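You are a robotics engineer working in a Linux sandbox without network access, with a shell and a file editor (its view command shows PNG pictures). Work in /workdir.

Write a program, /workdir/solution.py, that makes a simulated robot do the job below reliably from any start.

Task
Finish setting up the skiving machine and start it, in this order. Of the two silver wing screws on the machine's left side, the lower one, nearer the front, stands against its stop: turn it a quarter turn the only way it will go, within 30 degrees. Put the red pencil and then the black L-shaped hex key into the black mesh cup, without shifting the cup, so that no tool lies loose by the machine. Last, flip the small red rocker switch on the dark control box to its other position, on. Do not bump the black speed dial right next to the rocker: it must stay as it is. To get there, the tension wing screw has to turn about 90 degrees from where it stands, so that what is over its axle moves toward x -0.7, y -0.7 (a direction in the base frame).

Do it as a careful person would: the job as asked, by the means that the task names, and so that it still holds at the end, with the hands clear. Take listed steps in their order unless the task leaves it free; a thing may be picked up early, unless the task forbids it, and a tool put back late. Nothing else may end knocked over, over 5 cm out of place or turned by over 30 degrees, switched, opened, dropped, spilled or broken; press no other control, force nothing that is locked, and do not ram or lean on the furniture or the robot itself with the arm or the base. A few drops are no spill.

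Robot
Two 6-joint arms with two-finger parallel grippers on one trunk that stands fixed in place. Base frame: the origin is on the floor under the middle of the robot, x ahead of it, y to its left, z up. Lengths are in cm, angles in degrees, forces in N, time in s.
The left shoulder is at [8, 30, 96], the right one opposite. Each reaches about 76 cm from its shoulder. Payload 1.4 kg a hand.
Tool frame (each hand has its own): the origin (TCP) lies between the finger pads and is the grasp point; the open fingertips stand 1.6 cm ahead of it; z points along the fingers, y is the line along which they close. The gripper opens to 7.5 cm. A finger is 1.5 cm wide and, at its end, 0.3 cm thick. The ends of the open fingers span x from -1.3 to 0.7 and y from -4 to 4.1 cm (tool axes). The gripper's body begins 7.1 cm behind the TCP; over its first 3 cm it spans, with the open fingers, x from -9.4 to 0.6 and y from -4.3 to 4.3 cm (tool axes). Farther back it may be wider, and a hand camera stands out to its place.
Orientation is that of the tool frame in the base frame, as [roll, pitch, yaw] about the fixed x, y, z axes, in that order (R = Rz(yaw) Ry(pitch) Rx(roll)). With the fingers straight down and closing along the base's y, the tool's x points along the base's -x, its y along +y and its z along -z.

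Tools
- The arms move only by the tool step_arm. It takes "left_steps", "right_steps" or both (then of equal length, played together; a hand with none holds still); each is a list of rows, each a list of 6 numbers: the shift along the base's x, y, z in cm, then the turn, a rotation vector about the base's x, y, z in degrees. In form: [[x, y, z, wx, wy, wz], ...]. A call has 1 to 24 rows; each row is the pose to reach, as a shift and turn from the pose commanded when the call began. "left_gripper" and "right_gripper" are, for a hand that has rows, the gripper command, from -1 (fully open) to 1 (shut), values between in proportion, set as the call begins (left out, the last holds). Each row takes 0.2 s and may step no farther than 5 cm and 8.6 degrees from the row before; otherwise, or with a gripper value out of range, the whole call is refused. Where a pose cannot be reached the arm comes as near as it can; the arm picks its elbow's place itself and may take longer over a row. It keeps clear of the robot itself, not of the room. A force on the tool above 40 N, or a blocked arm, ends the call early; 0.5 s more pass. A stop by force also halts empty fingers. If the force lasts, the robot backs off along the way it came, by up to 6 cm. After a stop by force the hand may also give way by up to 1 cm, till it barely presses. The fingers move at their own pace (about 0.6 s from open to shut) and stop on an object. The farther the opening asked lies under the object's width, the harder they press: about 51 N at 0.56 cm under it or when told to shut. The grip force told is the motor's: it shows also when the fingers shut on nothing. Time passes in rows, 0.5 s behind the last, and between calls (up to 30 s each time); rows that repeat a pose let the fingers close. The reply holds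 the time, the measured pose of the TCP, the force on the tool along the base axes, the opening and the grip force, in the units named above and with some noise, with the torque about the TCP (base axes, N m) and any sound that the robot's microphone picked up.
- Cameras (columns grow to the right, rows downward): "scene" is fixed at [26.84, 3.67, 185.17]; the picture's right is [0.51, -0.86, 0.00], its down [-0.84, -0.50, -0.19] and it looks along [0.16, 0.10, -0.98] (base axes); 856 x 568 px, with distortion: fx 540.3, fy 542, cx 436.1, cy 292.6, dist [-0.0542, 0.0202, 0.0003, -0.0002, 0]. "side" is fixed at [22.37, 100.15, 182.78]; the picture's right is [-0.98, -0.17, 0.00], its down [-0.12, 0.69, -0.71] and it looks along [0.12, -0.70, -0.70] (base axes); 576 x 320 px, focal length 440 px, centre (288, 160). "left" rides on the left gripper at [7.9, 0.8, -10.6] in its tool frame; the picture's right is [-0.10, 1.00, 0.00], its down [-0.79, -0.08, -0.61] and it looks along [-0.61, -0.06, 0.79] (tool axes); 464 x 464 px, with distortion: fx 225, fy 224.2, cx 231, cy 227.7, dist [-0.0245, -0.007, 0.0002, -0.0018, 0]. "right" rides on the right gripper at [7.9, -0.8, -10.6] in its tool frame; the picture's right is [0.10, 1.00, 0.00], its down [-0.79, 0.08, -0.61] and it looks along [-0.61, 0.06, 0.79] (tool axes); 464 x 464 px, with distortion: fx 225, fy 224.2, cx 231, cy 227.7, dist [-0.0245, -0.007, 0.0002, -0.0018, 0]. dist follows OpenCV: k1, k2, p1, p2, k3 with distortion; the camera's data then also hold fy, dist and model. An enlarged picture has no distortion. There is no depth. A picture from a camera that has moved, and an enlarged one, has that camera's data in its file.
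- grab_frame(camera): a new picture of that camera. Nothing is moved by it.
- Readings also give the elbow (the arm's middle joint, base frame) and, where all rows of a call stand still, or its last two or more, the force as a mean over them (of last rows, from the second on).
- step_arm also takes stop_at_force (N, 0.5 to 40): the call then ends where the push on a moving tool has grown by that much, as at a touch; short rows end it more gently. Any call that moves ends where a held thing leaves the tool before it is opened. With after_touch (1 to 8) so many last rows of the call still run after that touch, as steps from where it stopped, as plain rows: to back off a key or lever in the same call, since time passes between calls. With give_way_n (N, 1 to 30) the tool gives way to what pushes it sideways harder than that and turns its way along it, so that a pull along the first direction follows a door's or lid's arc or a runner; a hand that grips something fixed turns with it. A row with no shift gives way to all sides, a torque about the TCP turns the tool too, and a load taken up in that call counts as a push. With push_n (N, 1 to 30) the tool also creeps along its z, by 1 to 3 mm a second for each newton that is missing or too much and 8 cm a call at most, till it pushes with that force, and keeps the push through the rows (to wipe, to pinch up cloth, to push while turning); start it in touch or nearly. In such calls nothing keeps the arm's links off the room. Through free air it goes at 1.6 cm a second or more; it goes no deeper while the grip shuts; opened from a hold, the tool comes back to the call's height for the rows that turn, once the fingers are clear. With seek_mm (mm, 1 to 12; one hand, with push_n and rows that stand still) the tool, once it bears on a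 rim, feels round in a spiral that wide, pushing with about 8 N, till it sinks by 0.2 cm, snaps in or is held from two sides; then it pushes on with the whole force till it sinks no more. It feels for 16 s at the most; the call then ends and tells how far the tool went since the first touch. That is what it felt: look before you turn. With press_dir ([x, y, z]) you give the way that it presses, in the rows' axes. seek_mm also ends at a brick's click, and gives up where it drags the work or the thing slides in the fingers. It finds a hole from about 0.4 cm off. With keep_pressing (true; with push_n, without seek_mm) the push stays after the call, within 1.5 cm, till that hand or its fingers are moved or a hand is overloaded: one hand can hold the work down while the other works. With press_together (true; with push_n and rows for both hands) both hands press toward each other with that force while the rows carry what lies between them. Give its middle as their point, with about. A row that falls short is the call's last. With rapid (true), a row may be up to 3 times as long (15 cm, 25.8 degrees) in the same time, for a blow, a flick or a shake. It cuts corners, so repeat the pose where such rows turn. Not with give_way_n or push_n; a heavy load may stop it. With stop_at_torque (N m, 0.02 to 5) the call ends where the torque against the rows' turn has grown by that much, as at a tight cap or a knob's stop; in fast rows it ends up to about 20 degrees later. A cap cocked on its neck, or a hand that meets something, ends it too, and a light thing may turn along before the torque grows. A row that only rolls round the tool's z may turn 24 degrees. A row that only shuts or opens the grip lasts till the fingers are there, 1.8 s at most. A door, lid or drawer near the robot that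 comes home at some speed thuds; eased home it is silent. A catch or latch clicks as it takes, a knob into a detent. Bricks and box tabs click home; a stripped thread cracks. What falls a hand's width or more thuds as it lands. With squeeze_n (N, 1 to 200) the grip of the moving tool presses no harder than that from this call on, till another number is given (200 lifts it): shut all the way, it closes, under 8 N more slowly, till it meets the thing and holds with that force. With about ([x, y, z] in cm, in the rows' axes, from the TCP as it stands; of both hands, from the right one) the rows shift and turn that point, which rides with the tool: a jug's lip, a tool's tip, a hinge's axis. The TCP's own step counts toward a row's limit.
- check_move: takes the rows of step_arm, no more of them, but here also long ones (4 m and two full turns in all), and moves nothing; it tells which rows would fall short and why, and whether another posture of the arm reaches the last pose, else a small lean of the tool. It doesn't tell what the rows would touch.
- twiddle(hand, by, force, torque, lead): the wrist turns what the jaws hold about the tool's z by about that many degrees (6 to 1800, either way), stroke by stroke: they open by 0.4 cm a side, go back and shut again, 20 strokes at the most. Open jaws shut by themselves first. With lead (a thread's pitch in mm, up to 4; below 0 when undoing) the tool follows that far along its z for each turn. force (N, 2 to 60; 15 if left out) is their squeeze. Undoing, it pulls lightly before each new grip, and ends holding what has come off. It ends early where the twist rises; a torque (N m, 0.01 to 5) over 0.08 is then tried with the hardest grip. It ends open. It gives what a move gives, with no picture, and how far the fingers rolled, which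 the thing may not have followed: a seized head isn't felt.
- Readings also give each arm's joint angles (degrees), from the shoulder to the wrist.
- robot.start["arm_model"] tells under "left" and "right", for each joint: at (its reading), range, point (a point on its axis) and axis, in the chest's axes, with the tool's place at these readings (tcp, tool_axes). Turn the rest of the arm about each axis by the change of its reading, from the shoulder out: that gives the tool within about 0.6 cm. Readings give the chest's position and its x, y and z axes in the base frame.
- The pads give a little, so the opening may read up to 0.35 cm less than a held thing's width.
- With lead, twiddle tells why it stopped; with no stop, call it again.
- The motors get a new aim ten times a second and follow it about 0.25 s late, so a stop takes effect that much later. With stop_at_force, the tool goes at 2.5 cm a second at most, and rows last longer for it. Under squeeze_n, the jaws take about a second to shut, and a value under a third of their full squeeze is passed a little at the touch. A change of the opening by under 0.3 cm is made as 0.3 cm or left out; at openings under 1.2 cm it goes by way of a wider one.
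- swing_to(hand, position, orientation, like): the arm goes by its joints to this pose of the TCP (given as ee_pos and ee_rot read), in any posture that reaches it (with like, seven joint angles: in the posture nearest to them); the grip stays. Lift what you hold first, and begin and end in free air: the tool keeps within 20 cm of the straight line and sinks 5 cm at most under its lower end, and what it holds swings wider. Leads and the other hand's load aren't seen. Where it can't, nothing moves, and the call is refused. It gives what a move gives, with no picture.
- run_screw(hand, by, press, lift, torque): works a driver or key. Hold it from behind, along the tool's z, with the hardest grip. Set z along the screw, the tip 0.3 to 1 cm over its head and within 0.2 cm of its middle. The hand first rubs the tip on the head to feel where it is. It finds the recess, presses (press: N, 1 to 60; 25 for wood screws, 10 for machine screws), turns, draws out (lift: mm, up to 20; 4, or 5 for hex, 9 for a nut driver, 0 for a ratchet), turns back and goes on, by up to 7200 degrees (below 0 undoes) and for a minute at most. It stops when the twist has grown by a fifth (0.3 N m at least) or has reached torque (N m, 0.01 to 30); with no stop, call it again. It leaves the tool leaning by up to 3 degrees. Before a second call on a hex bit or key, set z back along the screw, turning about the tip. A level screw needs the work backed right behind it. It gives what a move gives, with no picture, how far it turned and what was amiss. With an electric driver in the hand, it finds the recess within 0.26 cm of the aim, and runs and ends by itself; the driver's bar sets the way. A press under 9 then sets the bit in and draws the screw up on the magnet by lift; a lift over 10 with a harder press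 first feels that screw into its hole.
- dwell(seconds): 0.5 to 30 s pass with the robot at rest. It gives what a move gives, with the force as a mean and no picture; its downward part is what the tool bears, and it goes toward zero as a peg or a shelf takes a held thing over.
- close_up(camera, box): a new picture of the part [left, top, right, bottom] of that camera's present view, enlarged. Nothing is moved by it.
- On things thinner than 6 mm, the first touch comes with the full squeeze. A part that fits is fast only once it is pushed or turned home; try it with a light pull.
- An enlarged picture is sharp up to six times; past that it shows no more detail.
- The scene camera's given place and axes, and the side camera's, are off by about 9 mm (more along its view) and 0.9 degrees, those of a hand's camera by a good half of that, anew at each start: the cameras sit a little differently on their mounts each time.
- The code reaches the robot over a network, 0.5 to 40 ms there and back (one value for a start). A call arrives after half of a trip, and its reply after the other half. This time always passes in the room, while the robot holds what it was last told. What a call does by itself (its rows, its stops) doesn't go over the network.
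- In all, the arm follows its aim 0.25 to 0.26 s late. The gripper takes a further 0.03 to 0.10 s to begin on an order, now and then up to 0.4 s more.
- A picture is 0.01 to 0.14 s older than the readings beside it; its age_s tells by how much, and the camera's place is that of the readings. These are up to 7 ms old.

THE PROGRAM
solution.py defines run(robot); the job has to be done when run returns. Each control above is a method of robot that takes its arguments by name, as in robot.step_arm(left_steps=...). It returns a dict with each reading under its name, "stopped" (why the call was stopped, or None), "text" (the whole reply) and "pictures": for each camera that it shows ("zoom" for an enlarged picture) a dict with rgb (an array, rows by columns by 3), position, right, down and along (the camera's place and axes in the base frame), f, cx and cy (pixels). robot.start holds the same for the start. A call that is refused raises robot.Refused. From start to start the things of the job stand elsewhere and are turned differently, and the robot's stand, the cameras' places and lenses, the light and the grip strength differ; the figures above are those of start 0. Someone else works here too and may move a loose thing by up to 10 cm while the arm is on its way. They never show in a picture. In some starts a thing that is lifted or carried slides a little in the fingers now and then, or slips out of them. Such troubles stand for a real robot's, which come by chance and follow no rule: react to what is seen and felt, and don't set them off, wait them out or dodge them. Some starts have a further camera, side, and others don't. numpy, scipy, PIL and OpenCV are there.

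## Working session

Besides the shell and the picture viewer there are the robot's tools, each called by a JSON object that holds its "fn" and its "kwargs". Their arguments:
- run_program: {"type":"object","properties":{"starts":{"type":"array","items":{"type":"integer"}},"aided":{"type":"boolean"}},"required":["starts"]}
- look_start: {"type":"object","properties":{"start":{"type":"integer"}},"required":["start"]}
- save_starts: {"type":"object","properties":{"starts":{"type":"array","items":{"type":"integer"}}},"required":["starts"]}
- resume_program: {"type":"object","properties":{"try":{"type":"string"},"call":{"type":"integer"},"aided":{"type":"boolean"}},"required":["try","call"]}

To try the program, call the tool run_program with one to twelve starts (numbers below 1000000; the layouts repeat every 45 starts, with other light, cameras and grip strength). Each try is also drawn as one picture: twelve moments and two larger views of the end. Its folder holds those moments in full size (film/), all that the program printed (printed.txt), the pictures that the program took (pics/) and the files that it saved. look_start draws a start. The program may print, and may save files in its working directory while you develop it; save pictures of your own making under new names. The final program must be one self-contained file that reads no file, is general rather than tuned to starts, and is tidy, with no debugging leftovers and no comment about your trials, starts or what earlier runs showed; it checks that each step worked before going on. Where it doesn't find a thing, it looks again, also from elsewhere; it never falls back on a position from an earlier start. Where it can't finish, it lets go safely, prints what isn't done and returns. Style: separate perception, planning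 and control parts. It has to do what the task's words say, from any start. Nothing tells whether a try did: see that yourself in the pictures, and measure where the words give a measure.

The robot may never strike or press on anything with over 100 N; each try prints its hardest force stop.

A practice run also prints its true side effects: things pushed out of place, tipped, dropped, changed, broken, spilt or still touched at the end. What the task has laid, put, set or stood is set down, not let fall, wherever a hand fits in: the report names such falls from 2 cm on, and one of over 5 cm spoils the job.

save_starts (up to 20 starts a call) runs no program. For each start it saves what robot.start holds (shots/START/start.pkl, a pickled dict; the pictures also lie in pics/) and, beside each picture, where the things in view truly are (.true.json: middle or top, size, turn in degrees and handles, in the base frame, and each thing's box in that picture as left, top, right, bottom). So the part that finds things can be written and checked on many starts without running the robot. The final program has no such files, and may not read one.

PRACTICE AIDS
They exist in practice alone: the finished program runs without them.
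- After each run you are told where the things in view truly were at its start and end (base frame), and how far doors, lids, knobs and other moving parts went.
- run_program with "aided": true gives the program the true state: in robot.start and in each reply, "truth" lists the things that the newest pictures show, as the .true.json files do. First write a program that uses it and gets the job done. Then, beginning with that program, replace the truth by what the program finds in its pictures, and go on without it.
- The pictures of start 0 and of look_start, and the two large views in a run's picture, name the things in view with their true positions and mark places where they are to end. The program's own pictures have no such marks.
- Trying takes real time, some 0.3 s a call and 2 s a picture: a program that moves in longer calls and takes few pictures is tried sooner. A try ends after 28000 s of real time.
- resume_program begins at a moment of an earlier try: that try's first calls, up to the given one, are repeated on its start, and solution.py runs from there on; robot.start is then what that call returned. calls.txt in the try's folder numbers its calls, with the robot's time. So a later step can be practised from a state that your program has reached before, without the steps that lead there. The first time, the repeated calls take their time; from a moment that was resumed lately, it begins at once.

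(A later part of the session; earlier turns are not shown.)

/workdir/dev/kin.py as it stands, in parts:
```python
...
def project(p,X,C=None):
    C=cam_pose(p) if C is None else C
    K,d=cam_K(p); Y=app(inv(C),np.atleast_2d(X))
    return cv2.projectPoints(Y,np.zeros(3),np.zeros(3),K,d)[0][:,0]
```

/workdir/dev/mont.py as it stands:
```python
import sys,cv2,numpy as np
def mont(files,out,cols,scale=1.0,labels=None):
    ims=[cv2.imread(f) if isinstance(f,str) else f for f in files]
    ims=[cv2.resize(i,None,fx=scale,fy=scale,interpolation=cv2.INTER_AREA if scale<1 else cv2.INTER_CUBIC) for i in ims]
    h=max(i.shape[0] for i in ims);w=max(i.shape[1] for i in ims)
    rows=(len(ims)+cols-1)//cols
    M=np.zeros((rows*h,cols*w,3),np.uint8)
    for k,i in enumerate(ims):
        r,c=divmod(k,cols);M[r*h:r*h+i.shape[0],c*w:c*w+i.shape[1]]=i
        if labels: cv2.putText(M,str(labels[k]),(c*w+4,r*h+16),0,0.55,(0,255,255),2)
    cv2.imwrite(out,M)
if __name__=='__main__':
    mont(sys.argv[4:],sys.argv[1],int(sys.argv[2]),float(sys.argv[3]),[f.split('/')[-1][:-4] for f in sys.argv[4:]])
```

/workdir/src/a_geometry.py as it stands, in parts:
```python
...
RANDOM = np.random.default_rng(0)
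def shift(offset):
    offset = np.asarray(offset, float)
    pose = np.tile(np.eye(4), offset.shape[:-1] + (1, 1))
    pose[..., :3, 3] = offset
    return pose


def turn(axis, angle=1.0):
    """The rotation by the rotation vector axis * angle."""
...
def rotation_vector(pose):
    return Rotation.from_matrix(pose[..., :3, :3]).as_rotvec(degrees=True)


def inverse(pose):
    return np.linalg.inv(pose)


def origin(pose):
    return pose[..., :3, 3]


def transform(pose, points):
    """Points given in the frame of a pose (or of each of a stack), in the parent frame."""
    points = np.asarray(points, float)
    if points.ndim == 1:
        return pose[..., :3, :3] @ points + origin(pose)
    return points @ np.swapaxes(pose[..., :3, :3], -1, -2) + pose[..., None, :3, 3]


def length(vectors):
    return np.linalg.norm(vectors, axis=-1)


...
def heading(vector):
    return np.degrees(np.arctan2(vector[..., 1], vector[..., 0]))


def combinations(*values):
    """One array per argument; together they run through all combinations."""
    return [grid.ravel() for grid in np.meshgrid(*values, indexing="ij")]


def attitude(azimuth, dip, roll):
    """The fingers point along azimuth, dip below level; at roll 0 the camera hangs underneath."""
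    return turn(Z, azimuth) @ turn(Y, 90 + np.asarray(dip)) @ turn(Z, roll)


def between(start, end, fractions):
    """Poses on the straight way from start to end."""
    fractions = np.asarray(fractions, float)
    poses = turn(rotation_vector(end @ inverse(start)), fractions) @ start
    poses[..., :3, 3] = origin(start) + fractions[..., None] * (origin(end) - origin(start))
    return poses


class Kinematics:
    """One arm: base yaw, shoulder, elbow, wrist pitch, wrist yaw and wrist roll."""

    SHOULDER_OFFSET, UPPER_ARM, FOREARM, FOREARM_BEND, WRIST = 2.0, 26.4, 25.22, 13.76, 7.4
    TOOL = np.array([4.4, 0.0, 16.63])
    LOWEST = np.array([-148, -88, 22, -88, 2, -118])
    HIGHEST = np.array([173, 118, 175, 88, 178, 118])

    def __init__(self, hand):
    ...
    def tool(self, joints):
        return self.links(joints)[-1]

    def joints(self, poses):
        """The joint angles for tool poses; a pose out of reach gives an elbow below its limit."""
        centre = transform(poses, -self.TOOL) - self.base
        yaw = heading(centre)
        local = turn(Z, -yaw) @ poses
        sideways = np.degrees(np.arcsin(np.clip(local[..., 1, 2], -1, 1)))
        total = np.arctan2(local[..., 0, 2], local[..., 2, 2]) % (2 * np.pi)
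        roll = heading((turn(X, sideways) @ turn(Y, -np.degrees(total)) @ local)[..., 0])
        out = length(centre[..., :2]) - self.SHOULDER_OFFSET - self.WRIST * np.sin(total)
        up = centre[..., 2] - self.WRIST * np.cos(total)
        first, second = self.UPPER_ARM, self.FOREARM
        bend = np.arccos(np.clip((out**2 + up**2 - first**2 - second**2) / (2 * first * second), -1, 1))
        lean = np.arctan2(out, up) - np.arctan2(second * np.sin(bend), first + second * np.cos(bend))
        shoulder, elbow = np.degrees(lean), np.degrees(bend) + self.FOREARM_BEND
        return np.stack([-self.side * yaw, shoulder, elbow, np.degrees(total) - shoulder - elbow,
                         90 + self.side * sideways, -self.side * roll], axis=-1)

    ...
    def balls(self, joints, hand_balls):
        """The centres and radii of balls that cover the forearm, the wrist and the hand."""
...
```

```bash
cd /workdir/src && python3 - <<'EOF'
s=open('a_geometry.py').read()
s=s.replace("""        return np.stack([-self.side * yaw, shoulder, elbow, np.degrees(total) - shoulder - elbow,
                         90 + self.side * sideways, -self.side * roll], axis=-1)""","""        pitch = wrapped(np.degrees(total) - shoulder - elbow)
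        return np.stack([-self.side * yaw, shoulder, elbow, pitch,
                         90 + self.side * sideways, -self.side * roll], axis=-1)""")
s=s.replace('''def combinations(''','''def wrapped(angle, period=360):
    return (angle + period / 2) % period - period / 2


def combinations(''')
open('a_geometry.py','w').write(s)
EOF
cat > c_planning.py <<'EOF'


# =============================================================================
# Planning
# =============================================================================

Block = namedtuple("Block", "pose half rounding")


def box(frame, x0, x1, y0, y1, z0, z1):
    low, high = np.array([x0, y0, z0]), np.array([x1, y1, z1])
    return Block(frame @ shift((low + high) / 2), (high - low) / 2, 0.0)


def rod(frame, start, end, radius):
    start, end = np.asarray(start, float), np.asarray(end, float)
    way = end - start
    dip = -np.degrees(np.arctan2(way[2], length(way[:2])))
    return Block(frame @ shift((start + end) / 2) @ attitude(heading(way), dip, 0), length(way) / 2 * Z, radius)


def robot_blocks():
    base = np.eye(4)
    return [box(base, -12, 15, -42, 42, 60, 90), box(base, -9, 5, -5, 5, 60, 200),
            rod(base, (6, 30, 88), (6, 30, 97), 6), rod(base, (6, -30, 88), (6, -30, 97), 6)]


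def machine_blocks(machine):
    """The machine, and the space around it that the hands keep out of."""
    body = [(-12.7, 24, -46, -4.7, -5.3, 5.2), (-9, 24, -46, -4.7, 0, 7.7), (-14.3, -4, -18, -4.1, 3.7, 6),
            (-17.5, -12, -32, -7, -5.3, 2.2), (-8.8, -6, -4.7, -1.7, 3.9, 6), (-0.5, 0.8, -4.7, -1.8, -0.9, 6.7),
            (4.5, 7.5, -4.7, -1.5, 1.7, 5.7), (-16, 3, -5, 0, -5.3, -4.3), (-7.5, 12, -24, -10, 4, 25),
            (-14, -3, -11, -6.5, 18, 23)]
    rods = [((-8.3, -2.5, 4.8), (-14.3, -2.7, 0), 0.8), ((-14.8, -2.7, -0.3), (-15.2, -2.7, -0.5), 1.4),
            ((-12.5, -2.7, -3.2), (-14.8, -2.7, -3.2), 1.3)]
    around = [(0, 10, 9.5, 52, -5.3, -1.5), (8, 22, 8, 36, -5.3, 7), (6, 22, 38, 54, -5.3, 23),
              (-20, 22, 54, 90, -5.3, 27), (22, 60, -100, 100, -5.3, 120), (-32, 22, -100, -60, -5.3, 14)]
    return [box(machine, *sides) for sides in body + around] + [rod(machine, *ends) for ends in rods]


class Space:
    """Where one arm, with its hand and what that holds, is clear of a set of blocks."""

    def __init__(self, kinematics, hand_balls, blocks):
        self.kinematics, self.hand_balls, self.blocks = kinematics, hand_balls, blocks

    def clearance(self, joints):
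        centres, radii = self.kinematics.balls(joints, self.hand_balls)
        gaps = [(length(np.maximum(np.abs(transform(inverse(pose), centres)) - half, 0)) - radii).min(axis=-1) - rounding
                for pose, half, rounding in self.blocks]
        return np.min(gaps, axis=0)

    def rate(self, poses):
        """The joint angles, the joint slack and the clearance of each of a stack of tool poses."""
        joints = self.kinematics.joints(poses)
        slack = self.kinematics.slack(joints)
        clearance = np.full(slack.shape, -np.inf)
        clearance[slack > 0] = self.clearance(joints[slack > 0])
        return joints, slack, clearance

    def route(self, start, goal, margin):
        """Joint waypoints from start to goal; near its ends the way may be as tight as they are."""
        ends = np.array([start, goal])
        room_at_ends = self.clearance(ends) - 0.2

        def is_free(joints):
            eased = room_at_ends + 0.08 * np.maximum(np.abs(joints[:, None] - ends).max(axis=-1) - 3, 0)
            return self.clearance(joints) >= np.minimum(margin, eased.min(axis=1))

        def connects(a, b):
            return is_free(np.linspace(a, b, int(np.abs(a - b).max() / 2) + 2)).all()

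        if connects(start, goal):
            return [goal]
        stops = start + RANDOM.random((900, 1)) * (goal - start)
        stops += RANDOM.normal(size=(900, 6)) * RANDOM.uniform(5, 40, (900, 1))
        stops = stops[self.kinematics.slack(stops) > 3]
        stops = stops[is_free(stops)]
        from_start, to_goal = [], []
        for stop in stops[np.argsort(length(stops - start) + length(stops - goal))][:250]:
            first, second = connects(start, stop), connects(stop, goal)
            if first and second:
                return [stop, goal]
            from_start += [stop] * bool(first)
            to_goal += [stop] * bool(second)
        for a, b in itertools.product(from_start[:15], to_goal[:15]):
            if connects(a, b):
                return [a, b, goal]
        return None


def plan_view(space, now, target, azimuth, dip, distance, margin, leeway=25):
    """Joint angles from which the hand camera sees target, from near the wished direction."""
    count = 4000
    off = RANDOM.normal(size=(count, 3)) * RANDOM.random((count, 1))
    dips = dip + leeway * off[:, 1]
    sight = (turn(Z, azimuth) @ turn(Y, 90 + dips) @ turn(X, leeway * off[:, 0])
             @ turn(Z, RANDOM.uniform(-180, 180, count)))
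    camera = target - sight[:, :3, 2] * (distance * (1 + 0.2 * np.abs(off[:, 2:])))
    poses = shift(camera) @ sight @ turn(Y, 15) @ shift(-space.kinematics.camera)
    joints, slack, clearance = space.rate(poses)
    cost = length(off) + length(joints - now) / 500 + np.maximum(12 - slack, 0) / 30
    cost[(slack < 3) | (clearance < margin)] = np.inf
    return joints[np.argmin(cost)] if np.isfinite(cost.min()) else None
EOF
cat > d_control.py <<'EOF'


# =============================================================================
# Control
# =============================================================================

class Arm:
    """Moves one arm and works its gripper and camera."""

    MAX_ROWS, FULL_OPENING = 24, 7.5

    def __init__(self, robot, hand, readings):
        self.robot, self.hand, self.readings = robot, hand, readings
        self.kinematics = Kinematics(hand)
        self.aim = self.pose
        self.mount = np.eye(4)
        self.load = np.empty((0, 4))

    def reading(self, name):
        return np.array(self.readings[f"{self.hand}_{name}"], float)

    @property
    def pose(self):
        pose = shift(self.reading("ee_pos"))
        pose[:3, :3] = Rotation.from_euler("xyz", self.reading("ee_rot"), degrees=True).as_matrix()
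        return pose

    @property
    def joints(self):
        return self.kinematics.joints(self.pose)

    @property
    def opening(self):
        return float(self.reading("grip_width"))

    def hand_balls(self, opening=None):
        return np.vstack([self.kinematics.hand_balls(self.opening if opening is None else opening), self.load])

    def play(self, poses, opening=None, **options):
        """Runs through commanded poses, one a row. Returns False if that was stopped early."""
        if opening is not None:
            options[f"{self.hand}_gripper"] = float(np.clip(1 - 2 * opening / self.FULL_OPENING, -1, 1))
        for first in range(0, len(poses), self.MAX_ROWS):
            part = np.array(poses[first:first + self.MAX_ROWS])
            rows = np.hstack([origin(part) - origin(self.aim), rotation_vector(part @ inverse(self.aim))])
            self.readings.update(self.robot.step_arm(**{f"{self.hand}_steps": rows.tolist()}, **options))
            if self.readings["stopped"]:
                way = np.concatenate([between(a, b, np.linspace(0, 1, 20)) for a, b in zip([self.aim, *part], part)])
                self.aim = way[np.argmin(pose_distance(way, self.pose))]
                return False
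            self.aim = part[-1]
        return True

    def slide(self, goal, step=2.0, **options):
        """Moves the commanded pose along a straight line."""
        count = int(pose_distance(self.aim, goal) / step) + 1
        return self.play([*between(self.aim, goal, np.arange(1, count + 1) / count), goal], **options)

    def swing(self, goal, step=4.0, **options):
        """Moves the commanded pose along a straight line in joint space."""
        dense = self.kinematics.tool(np.linspace(self.kinematics.joints(self.aim), goal, 400))
        dense[0] = self.aim
        travelled = np.concatenate([[0], np.cumsum(pose_distance(dense[:-1], dense[1:]))])
        marks = np.linspace(0, travelled[-1], int(travelled[-1] / step) + 2)[1:]
        return self.play([*dense[np.searchsorted(travelled, marks - 1e-9)], dense[-1]], **options)

    def grip(self, opening, **options):
        self.play([self.aim] * 4, opening=opening, **options)
        return self.opening

    def settle(self, goal, tolerance=0.1, tries=6):
        """Moves to goal and then leads the soft joints until they really stand there."""
        wanted = self.kinematics.joints(goal)
        for _ in range(tries):
            if pose_distance(self.pose, goal) < tolerance:
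                break
            aim = self.kinematics.joints(self.aim) + wanted - self.joints
            if not self.slide(self.kinematics.tool(aim), step=1.0):
                return False
        return True

    def look(self, target=None, radius=None):
        """A picture from the hand camera: all of its view, or what lies within radius of target."""
        whole = self.robot.start["pictures"][self.hand]
        size = whole["rgb"].shape[0]
        corners = [0, 0, size, size]
        if target is not None:
            view = Picture(whole, self.pose @ inverse(self.start_pose), self.mount)
            centre, depth = view.project(np.asarray(target, float))
            half = np.clip(radius * view.focal / max(depth, 1), size / 14, size / 2)
            centre = np.clip(centre, half, size - half)
            corners = [int(round(value)) for value in (*(centre - half), *(centre + half))]
        data = self.robot.close_up(camera=self.hand, box=corners)["pictures"]["zoom"]
        return Picture(data, np.eye(4), self.mount)
EOF
python3 - <<'EOF'
s=open('a_geometry.py').read()
s=s.replace('''class Kinematics:''','''def pose_distance(a, b):
    """The greater of the shift between poses and their turn, with 2 degrees counted as 1 cm."""
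    return np.maximum(length(origin(a) - origin(b)), length(rotation_vector(b @ inverse(a))) / 2)


class Kinematics:''')
open('a_geometry.py','w').write(s)
EOF
```

```text
(no output)
```

```bash
cd /workdir/src && python3 - <<'EOF'
s=open('d_control.py').read()
a=s.index('    def look(')
s=s[:a]+'''    def look(self, target=None, radius=None):
        """A picture from the hand camera: all of its view, or what lies within radius of target."""
        size = self.lens.size
        corners = [0, 0, size, size]
        if target is not None:
            centre, depth = self.lens.project(transform(inverse(self.pose), target))
            half = np.clip(radius * self.lens.focal / max(depth, 1), size / 14, size / 2)
            centre = np.clip(centre, half, size - half)
            corners = [int(round(value)) for value in (*(centre - half), *(centre + half))]
        picture = Picture(self.robot.close_up(camera=self.hand, box=corners)["pictures"]["zoom"])
        picture.pose = picture.pose @ self.mount_error
        return picture
'''
s=s.replace('''        self.mount = np.eye(4)
''','''        self.lens = Picture(robot.grab_frame(camera=hand)["pictures"][hand])
        self.lens.pose = inverse(self.pose) @ self.lens.pose
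        self.mount_error = np.eye(4)
''')
open('d_control.py','w').write(s)
EOF
cat > b_perception.py <<'EOF'


# =============================================================================
# Perception
# =============================================================================

class Picture:
    """A picture with its pinhole camera."""

    def __init__(self, data):
        self.rgb = np.asarray(data["rgb"])
        self.size = self.rgb.shape[0]
        self.focal = float(data["f"])
        self.centre = np.array([data["cx"], data["cy"]], float)
        self.pose = shift(data["position"])
        axes = np.column_stack([data["right"], data["down"], data["along"]])
        self.pose[:3, :3] = Rotation.from_matrix(axes).as_matrix()

    def project(self, points):
        """The pixels and the depths of points."""
        local = transform(inverse(self.pose), points)
        depth = local[..., 2]
        return self.centre + self.focal * local[..., :2] / np.maximum(depth, 0.1)[..., None], depth
EOF
cat > /workdir/dev/harness.py <<'EOF'


import pickle
LOG=[]
class Spy:
    "records everything"
    def __init__(s,robot): s.r=robot; s.start=robot.start; s.Refused=robot.Refused; s.tag=''; s.last=None
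    def __getattr__(s,name):
        f=getattr(s.r,name)
        def g(**kw):
            r=f(**kw)
            e=dict(kind=name,tag=s.tag,kw=kw,r={k:v for k,v in r.items() if k!='pictures'})
            if r.get('pictures'): e['pic']=list(r['pictures'].values())[0]; e['read']=s.last
            else: s.last=e['r']
            LOG.append(e); return r
        return g
def true_machine(tr):
    w=[t for t in tr if t['name']=='tension wing screw'][0]
    a=w['axis']; yaw=np.degrees(np.arctan2(a[1],a[0]))+90
    return shift(w['pivot'])@turn(Z,round(yaw))
def true_thing(tr,name):
    t=[t for t in tr if t['name']==name]
    return t[0] if t else None
def run(robot):
    try: main(Spy(robot))
    finally: pickle.dump(LOG,open('log.pkl','wb'))
EOF
cat > /workdir/dev/e4.py <<'EOF'
def main(robot):
    rd=dict(robot.start); L,R=Arm(robot,'left',rd),Arm(robot,'right',rd)
    truth=list(robot.start['truth'])
    def shot(tag,arm,X=None,r=None):
        robot.tag=tag; p=arm.look(X,r); robot.tag=''; truth.extend(LOG[-1]['r'].get('truth') or []); return p
    for A in (L,R):
        A.slide(shift(7*Z)@A.aim); 
        A.swing(np.array([0,-10,68,78,90,0.]))
    for k,yaw in enumerate((35,-15)):
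        L.swing(np.array([yaw,12,46,78,90,0.])); shot(f'sv{k}',L); shot(f'svz{k}',L,transform(L.pose,(-3,0,50)),35)
    M=true_machine(truth); c=np.array(true_thing(truth,'pen pot')['centre']); yaw=heading(M[:3,0])
    LOG.append(dict(kind='M',M=M,tag='M',cup=c))
    blocks=robot_blocks()+machine_blocks(M)+[box(np.eye(4),-100,200,-200,200,70,78.3),box(M,-27,-17,-57,-44,-5,2),rod(np.eye(4),c-5*Z,c+2*Z,5.5)]
    def space(A): return Space(A.kinematics,A.hand_balls(),blocks)
    def go(A,q,margin=2.5):
        if q is None: print('no pose'); return False
        w=space(A).route(A.joints,q,margin)
        if w is None: print('no route'); return False
        for x in w: A.swing(x)
        return True
    def view(A,X,az,dip,D,margin=3,**kw): return go(A,plan_view(space(A),A.joints,X,az,dip,D,margin,**kw))
    for A in (R,L):
        go(A,A.kinematics.joints(shift((36,0.6*A.kinematics.base[1],95))@attitude(-20*A.kinematics.side,80,0)))
        for w in (7.5,3.4,0):
            A.grip(w); shot(f'f{A.hand[0]}{w}',A,transform(A.pose,(0,0,-1.5)),7.5)
        A.grip(7.5)
        if A is R: go(R,np.array([-25,-10,68,78,90,0.]))
    for k,(X,az,dip,D,r) in enumerate((((-4,-14,5),-25,35,48,28),((-4,-4,2),-45,30,33,17),((-3,-3,1),-60,25,22,11),((-1,-1,0),-85,15,18,8))):
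        X=transform(M,X)
        if view(L,X,yaw+az,dip,D):
            shot(f'v{k}',L,X,r); shot(f'vf{k}',L)
            if k>1: shot(f'vz{k}',L,origin(M),3.5)
            d=transform(inverse(M),transform(L.pose,L.kinematics.camera)); print(k,d.round(1),L.joints.round())
    L.grip(3.4)
    for k,(az,dip,roll,back) in enumerate(((-36,18,-95,5),(-36,18,-75,3))):
        P=M@attitude(az,dip,roll)@shift((0,0,-back)); P=shift(transform(M,(0,1,0))-origin(M))@P
        q,sl,cl=space(L).rate(P[None]); print('pre',q.round(),cl)
        if sl[0]>0 and cl[0]>1 and go(L,q[0]):
            for i in range(6):
                print('  err',(origin(L.pose)-origin(P)).round(2),(L.joints-q[0]).round(2),(L.kinematics.joints(L.aim)-L.joints).round(2)); L.settle(P,tolerance=.03,tries=1)
            shot(f'pf{k}',L); shot(f'p{k}',L,transform(M,(-2,-2,1)),8); shot(f'pz{k}',L,origin(M),3.5)
    L.slide(L.aim@shift((0,0,-5))); L.grip(7.5)
    X=transform(M,(-22,-49,0))
    if view(L,X,heading(X-L.kinematics.base),45,28): shot('b0',L,X,14); shot('bf0',L)
    for k,X in enumerate(((-42,0,-5),(-42,-28,-5))):
        X=transform(M,X)
        if view(L,X,heading(X-L.kinematics.base),80,36): shot(f't{k}',L,X,25); shot(f'tf{k}',L)
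EOF
cd /workdir; cat > mk.sh <<'EOF'
#!/bin/sh
# mk.sh EXPERIMENT: library + harness + experiment -> solution.py
cd /workdir; cat src/a_*.py src/b_*.py src/c_*.py src/d_*.py $(ls src/e_*.py 2>/dev/null) dev/harness.py dev/$1.py > solution.py; python3 -m py_compile solution.py
EOF
chmod +x mk.sh; ./mk.sh e4
```

```text
(no output)
```

{"fn": "run_program", "kwargs": {"starts": [8], "aided": true}}

```text
start 8: the program ran to its end; ended at 88 s after 80 calls; force stops 0; side effects: none; picture: runs/008_start8/film.png
truly, at the start (base frame, cm): tension wing screw middle [75.9, 9.5, 83.3], turned to -180.0 degrees (shut -180.0, open 180.0); pencil middle [44.4, -12.9, 78.4], turned -19.0 degrees; pen pot middle [44.4, -35.7, 82.9], turned 41.0 degrees; hex key middle [22.4, -19.7, 78.2], turned -44.0 degrees; skiver switch middle [53.2, -37.3, 83.1], turned to 9.0 degrees (shut 9.0, open -9.0); speed dial middle [53.0, -42.4, 83.4], turned to -45.0 degrees (shut -45.0, open 45.0); brown leather middle [46.4, 22.8, 78.4], turned to -0.0 degrees (shut 0.0, open 80.0); tan leather pocket middle [49.5, 23.0, 78.4], turned -86.0 degrees; brown leather middle [52.5, 23.2, 78.4], turned to -0.0 degrees (shut 0.0, open 80.0); brown leather middle [56.5, 23.9, 78.4], turned to -0.0 degrees (shut 0.0, open 80.0); chestnut leather pocket middle [59.5, 23.5, 78.4], turned -97.0 degrees; chestnut trial strip middle [51.0, 12.5, 78.1], turned -94.0 degrees; brown leather middle [62.5, 23.1, 78.4], turned to -0.0 degrees (shut 0.0, open 80.0); gridded work mat middle [59.5, 43.5, 78.1], turned -90.0 degrees; chestnut leather offcut middle [55.0, -31.8, 78.1], turned -142.0 degrees; tan back panel middle [62.8, 39.5, 78.4], turned -88.0 degrees
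truly, at the end (base frame, cm): tension wing screw middle [75.9, 9.5, 83.3], turned to -180.0 degrees (shut -180.0, open 180.0); pencil middle [44.4, -12.9, 78.4], turned -19.0 degrees; pen pot middle [45.4, -29.0, 82.9], turned 41.0 degrees; hex key middle [22.4, -19.7, 78.2], turned -44.0 degrees; skiver switch middle [53.2, -37.3, 83.1], turned to 9.0 degrees (shut 9.0, open -9.0); speed dial middle [53.0, -42.4, 83.4], turned to -45.0 degrees (shut -45.0, open 45.0); tan leather offcut middle [53.5, -4.1, 78.1], turned -60.0 degrees; wide knurled knob middle [61.2, -9.8, 81.3], turned to 0.0 degrees (shut -180.0, open 180.0); spindle feed knob middle [60.8, -15.5, 80.8], turned to 0.0 degrees (shut -180.0, open 180.0); brown leather middle [62.9, 2.0, 87.9], turned to 0.6 degrees (shut 0.0, open 80.0); small knurled knob middle [62.0, 0.4, 83.9], turned to 0.0 degrees (shut -180.0, open 180.0); foot lift lever middle [67.3, 0.7, 103.7], turned to -0.0 degrees (shut 0.0, open 60.0); tan leather pocket middle [65.7, 2.0, 89.2], turned -90.0 degrees; chestnut trial strip middle [51.0, 12.5, 78.1], turned -94.0 degrees; roller tilt knob middle [60.9, 7.3, 82.9], turned to 0.0 degrees (shut -180.0, open 180.0); chestnut leather offcut middle [55.0, -31.8, 78.1], turned -142.0 degrees
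truly, parts that move: tension wing screw turns from -180 (shut) to 180 (open) degrees: -180 at the start, -180 to -180 on the way, -180 at the end; skiver switch turns from 9 (shut) to -9 (open) degrees: 9 at the start, 9 to 9 on the way, 9 at the end; speed dial turns from -45 (shut) to 45 (open) degrees: -45 at the start, -45 to -45 on the way, -45 at the end; brown leather turns from 0 (shut) to 80 (open) degrees: -0 at the start, -0 to -0 on the way, -0 at the end; brown leather turns from 0 (shut) to 80 (open) degrees: -0 at the start, -0 to -0 on the way, -0 at the end; brown leather turns from 0 (shut) to 80 (open) degrees: -0 at the start, -0 to -0 on the way, -0 at the end; brown leather turns from 0 (shut) to 80 (open) degrees: -0 at the start, -0 to -0 on the way, -0 at the end; spindle feed knob turns from -180 (shut) to 180 (open) degrees: 0 at the start, 0 to 0 on the way, 0 at the end
0 [-39.9   3.   32.8] [15. 18. 62. 57. 73. 38.]
1 [-24.3  16.2  18.7] [-8. 59. 44. 43. 35. 50.]
2 [-12.7  14.8   9.2] [ 11.  54.  55.  28.  58. -60.]
3 [-2.8 16.5  5.1] [  4.  71.  36.  34.  33. -99.]
pre [[  3.  71.  62. -22.  59.  84.]] [3.26497638]
  err [-0.01 -0.27  0.86] [ 0.13 -0.73 -0.08  0.16 -0.54 -0.19] [-0.13  0.73  0.08 -0.16  0.54  0.19]
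  err [0.09 0.03 0.14] [-0.01 -0.05 -0.1  -0.07  0.13  0.1 ] [-0.12  0.78  0.19 -0.09  0.41  0.08]
  err [0.08 0.04 0.08] [-0.02  0.01 -0.07 -0.16  0.12  0.1 ] [-0.1   0.77  0.26  0.07  0.29 -0.02]
  err [-0.11  0.04 -0.27] [ 0.01 -0.06  0.62 -0.34  0.22  0.1 ] [-0.11  0.83 -0.36  0.4   0.07 -0.12]
  err [-0.1   0.06 -0.35] [-0.03  0.08  0.3   0.1   0.12 -0.07] [-0.08  0.75 -0.66  0.3  -0.04 -0.05]
  err [0.1  0.03 0.07] [-0.    0.03 -0.22  0.07  0.18 -0.04] [-0.07  0.72 -0.45  0.23 -0.22 -0.01]
pre [[  5.  75.  51. -15.  60.  64.]] [2.3514718]
  err [-0.02  0.3   0.62] [-0.35 -0.85  0.53  0.13 -0.52  0.33] [ 0.35  0.85 -0.53 -0.13  0.52 -0.33]
  err [-0.07 -0.02 -0.03] [ 0.   -0.1   0.07  0.3  -0.11 -0.04] [ 0.35  0.94 -0.6  -0.43  0.63 -0.28]
  err [ 0.03 -0.04  0.06] [ 0.12 -0.28  0.42 -0.27  0.5  -0.04] [ 0.23  1.22 -1.02 -0.16  0.13 -0.24]
  err [ 0.12 -0.03 -0.06] [ 0.03  0.4  -0.42 -0.35  0.1  -0.  ] [ 0.2   0.82 -0.6   0.19  0.03 -0.24]
  err [ 0.07 -0.07 -0.15] [ 0.07  0.42 -0.55  0.1   0.08 -0.22] [ 0.13  0.4  -0.05  0.09 -0.05 -0.02]
  err [-0.07 -0.1  -0.45] [ 0.12  0.39 -0.09  0.14  0.18 -0.06] [ 0.01  0.01  0.04 -0.05 -0.23  0.03]
```

```bash
cd /workdir; cat > dev/lib.py <<'EOF'
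import sys,pickle,glob,time; sys.path.insert(0,'/workdir/dev')
from mont import mont
_src=''.join(open(f).read() for f in sorted(glob.glob('/workdir/src/*.py')))
exec(compile(_src,'lib_src','exec'))
np.set_printoptions(precision=2,suppress=True,linewidth=200)
def load(run): return pickle.load(open(glob.glob(f'/workdir/runs/{run}*/log.pkl')[0],'rb'))
def shots(run):
    L=load(run); return {e['tag']:e for e in L if 'pic' in e and e['tag']}
def bgr(p,gain=1.0):
    rgb=p.rgb if hasattr(p,'rgb') else p['rgb']
    return (255*(rgb[...,::-1]/255.)**(1/gain)).astype(np.uint8)
if __name__=='__main__':
    P=shots(sys.argv[1]); tags=sys.argv[4:] or list(P)
    mont([bgr(P[t]['pic']) for t in tags],'/workdir/v/a.png',int(sys.argv[2]),float(sys.argv[3]),tags)
EOF
python3 dev/lib.py 008 6 0.62
```

```text
(no output)
```

View /workdir/v/a.png

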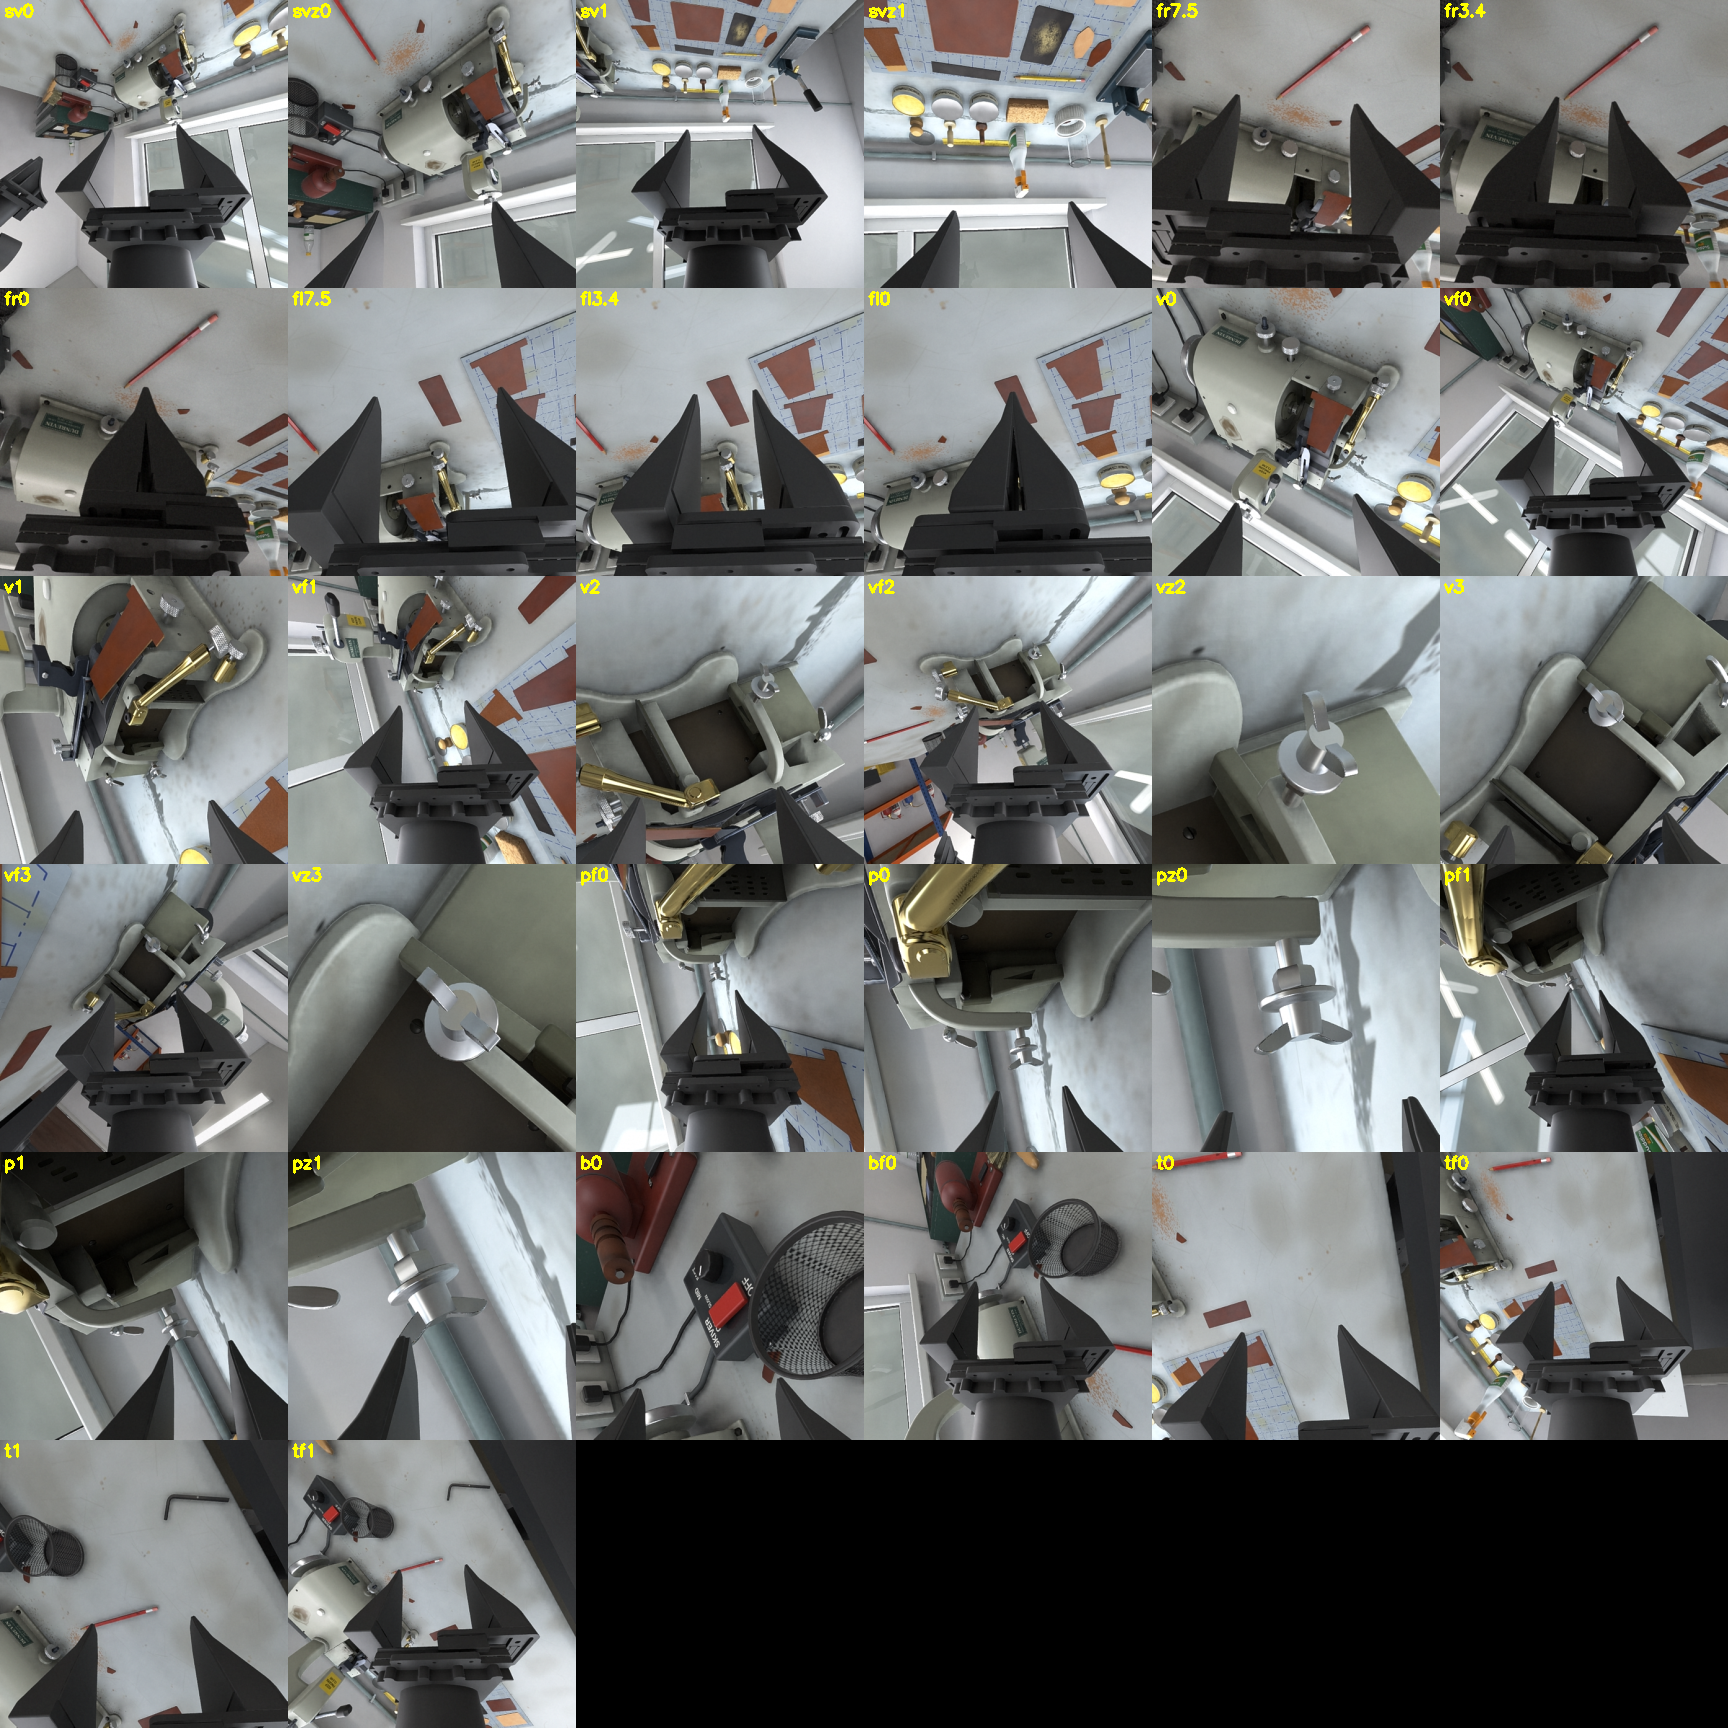

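```bash
cd /workdir; python3 - <<'EOF'
s=open('dev/e4.py').read()
s=s.replace("""            for i in range(6):
                print('  err',(origin(L.pose)-origin(P)).round(2),(L.joints-q[0]).round(2),(L.kinematics.joints(L.aim)-L.joints).round(2)); L.settle(P,tolerance=.03,tries=1)
""","""            L.settle(P,tolerance=.03,tries=1)
""")
s=s.replace("; print(k,d.round(1),L.joints.round())","").replace("; print('pre',q.round(),cl)","")
s=s.replace("((-36,18,-95,5),(-36,18,-75,3))","((-40,25,-95,7),(-36,20,-100,3.5),(-36,15,-75,3))")
s=s.replace("(((-4,-14,5),-25,35,48,28),","(((-4,-14,5),RANDOM.uniform(-40,10),35,48,28),").replace("def main(robot):","def main(robot):\n    global RANDOM; RANDOM=np.random.default_rng(int(robot.start['pictures']['scene']['rgb'].sum()))")
s=s.replace("    for k,X in enumerate(((-42,0,-5)","""    if view(L,X,yaw+RANDOM.uniform(-60,0),50,18): shot('b1',L,X,9)
    for k,X in enumerate(((-42,0,-5)""")
open('dev/e4.py','w').write(s)
EOF
./mk.sh e4
```

```text
(no output)
```

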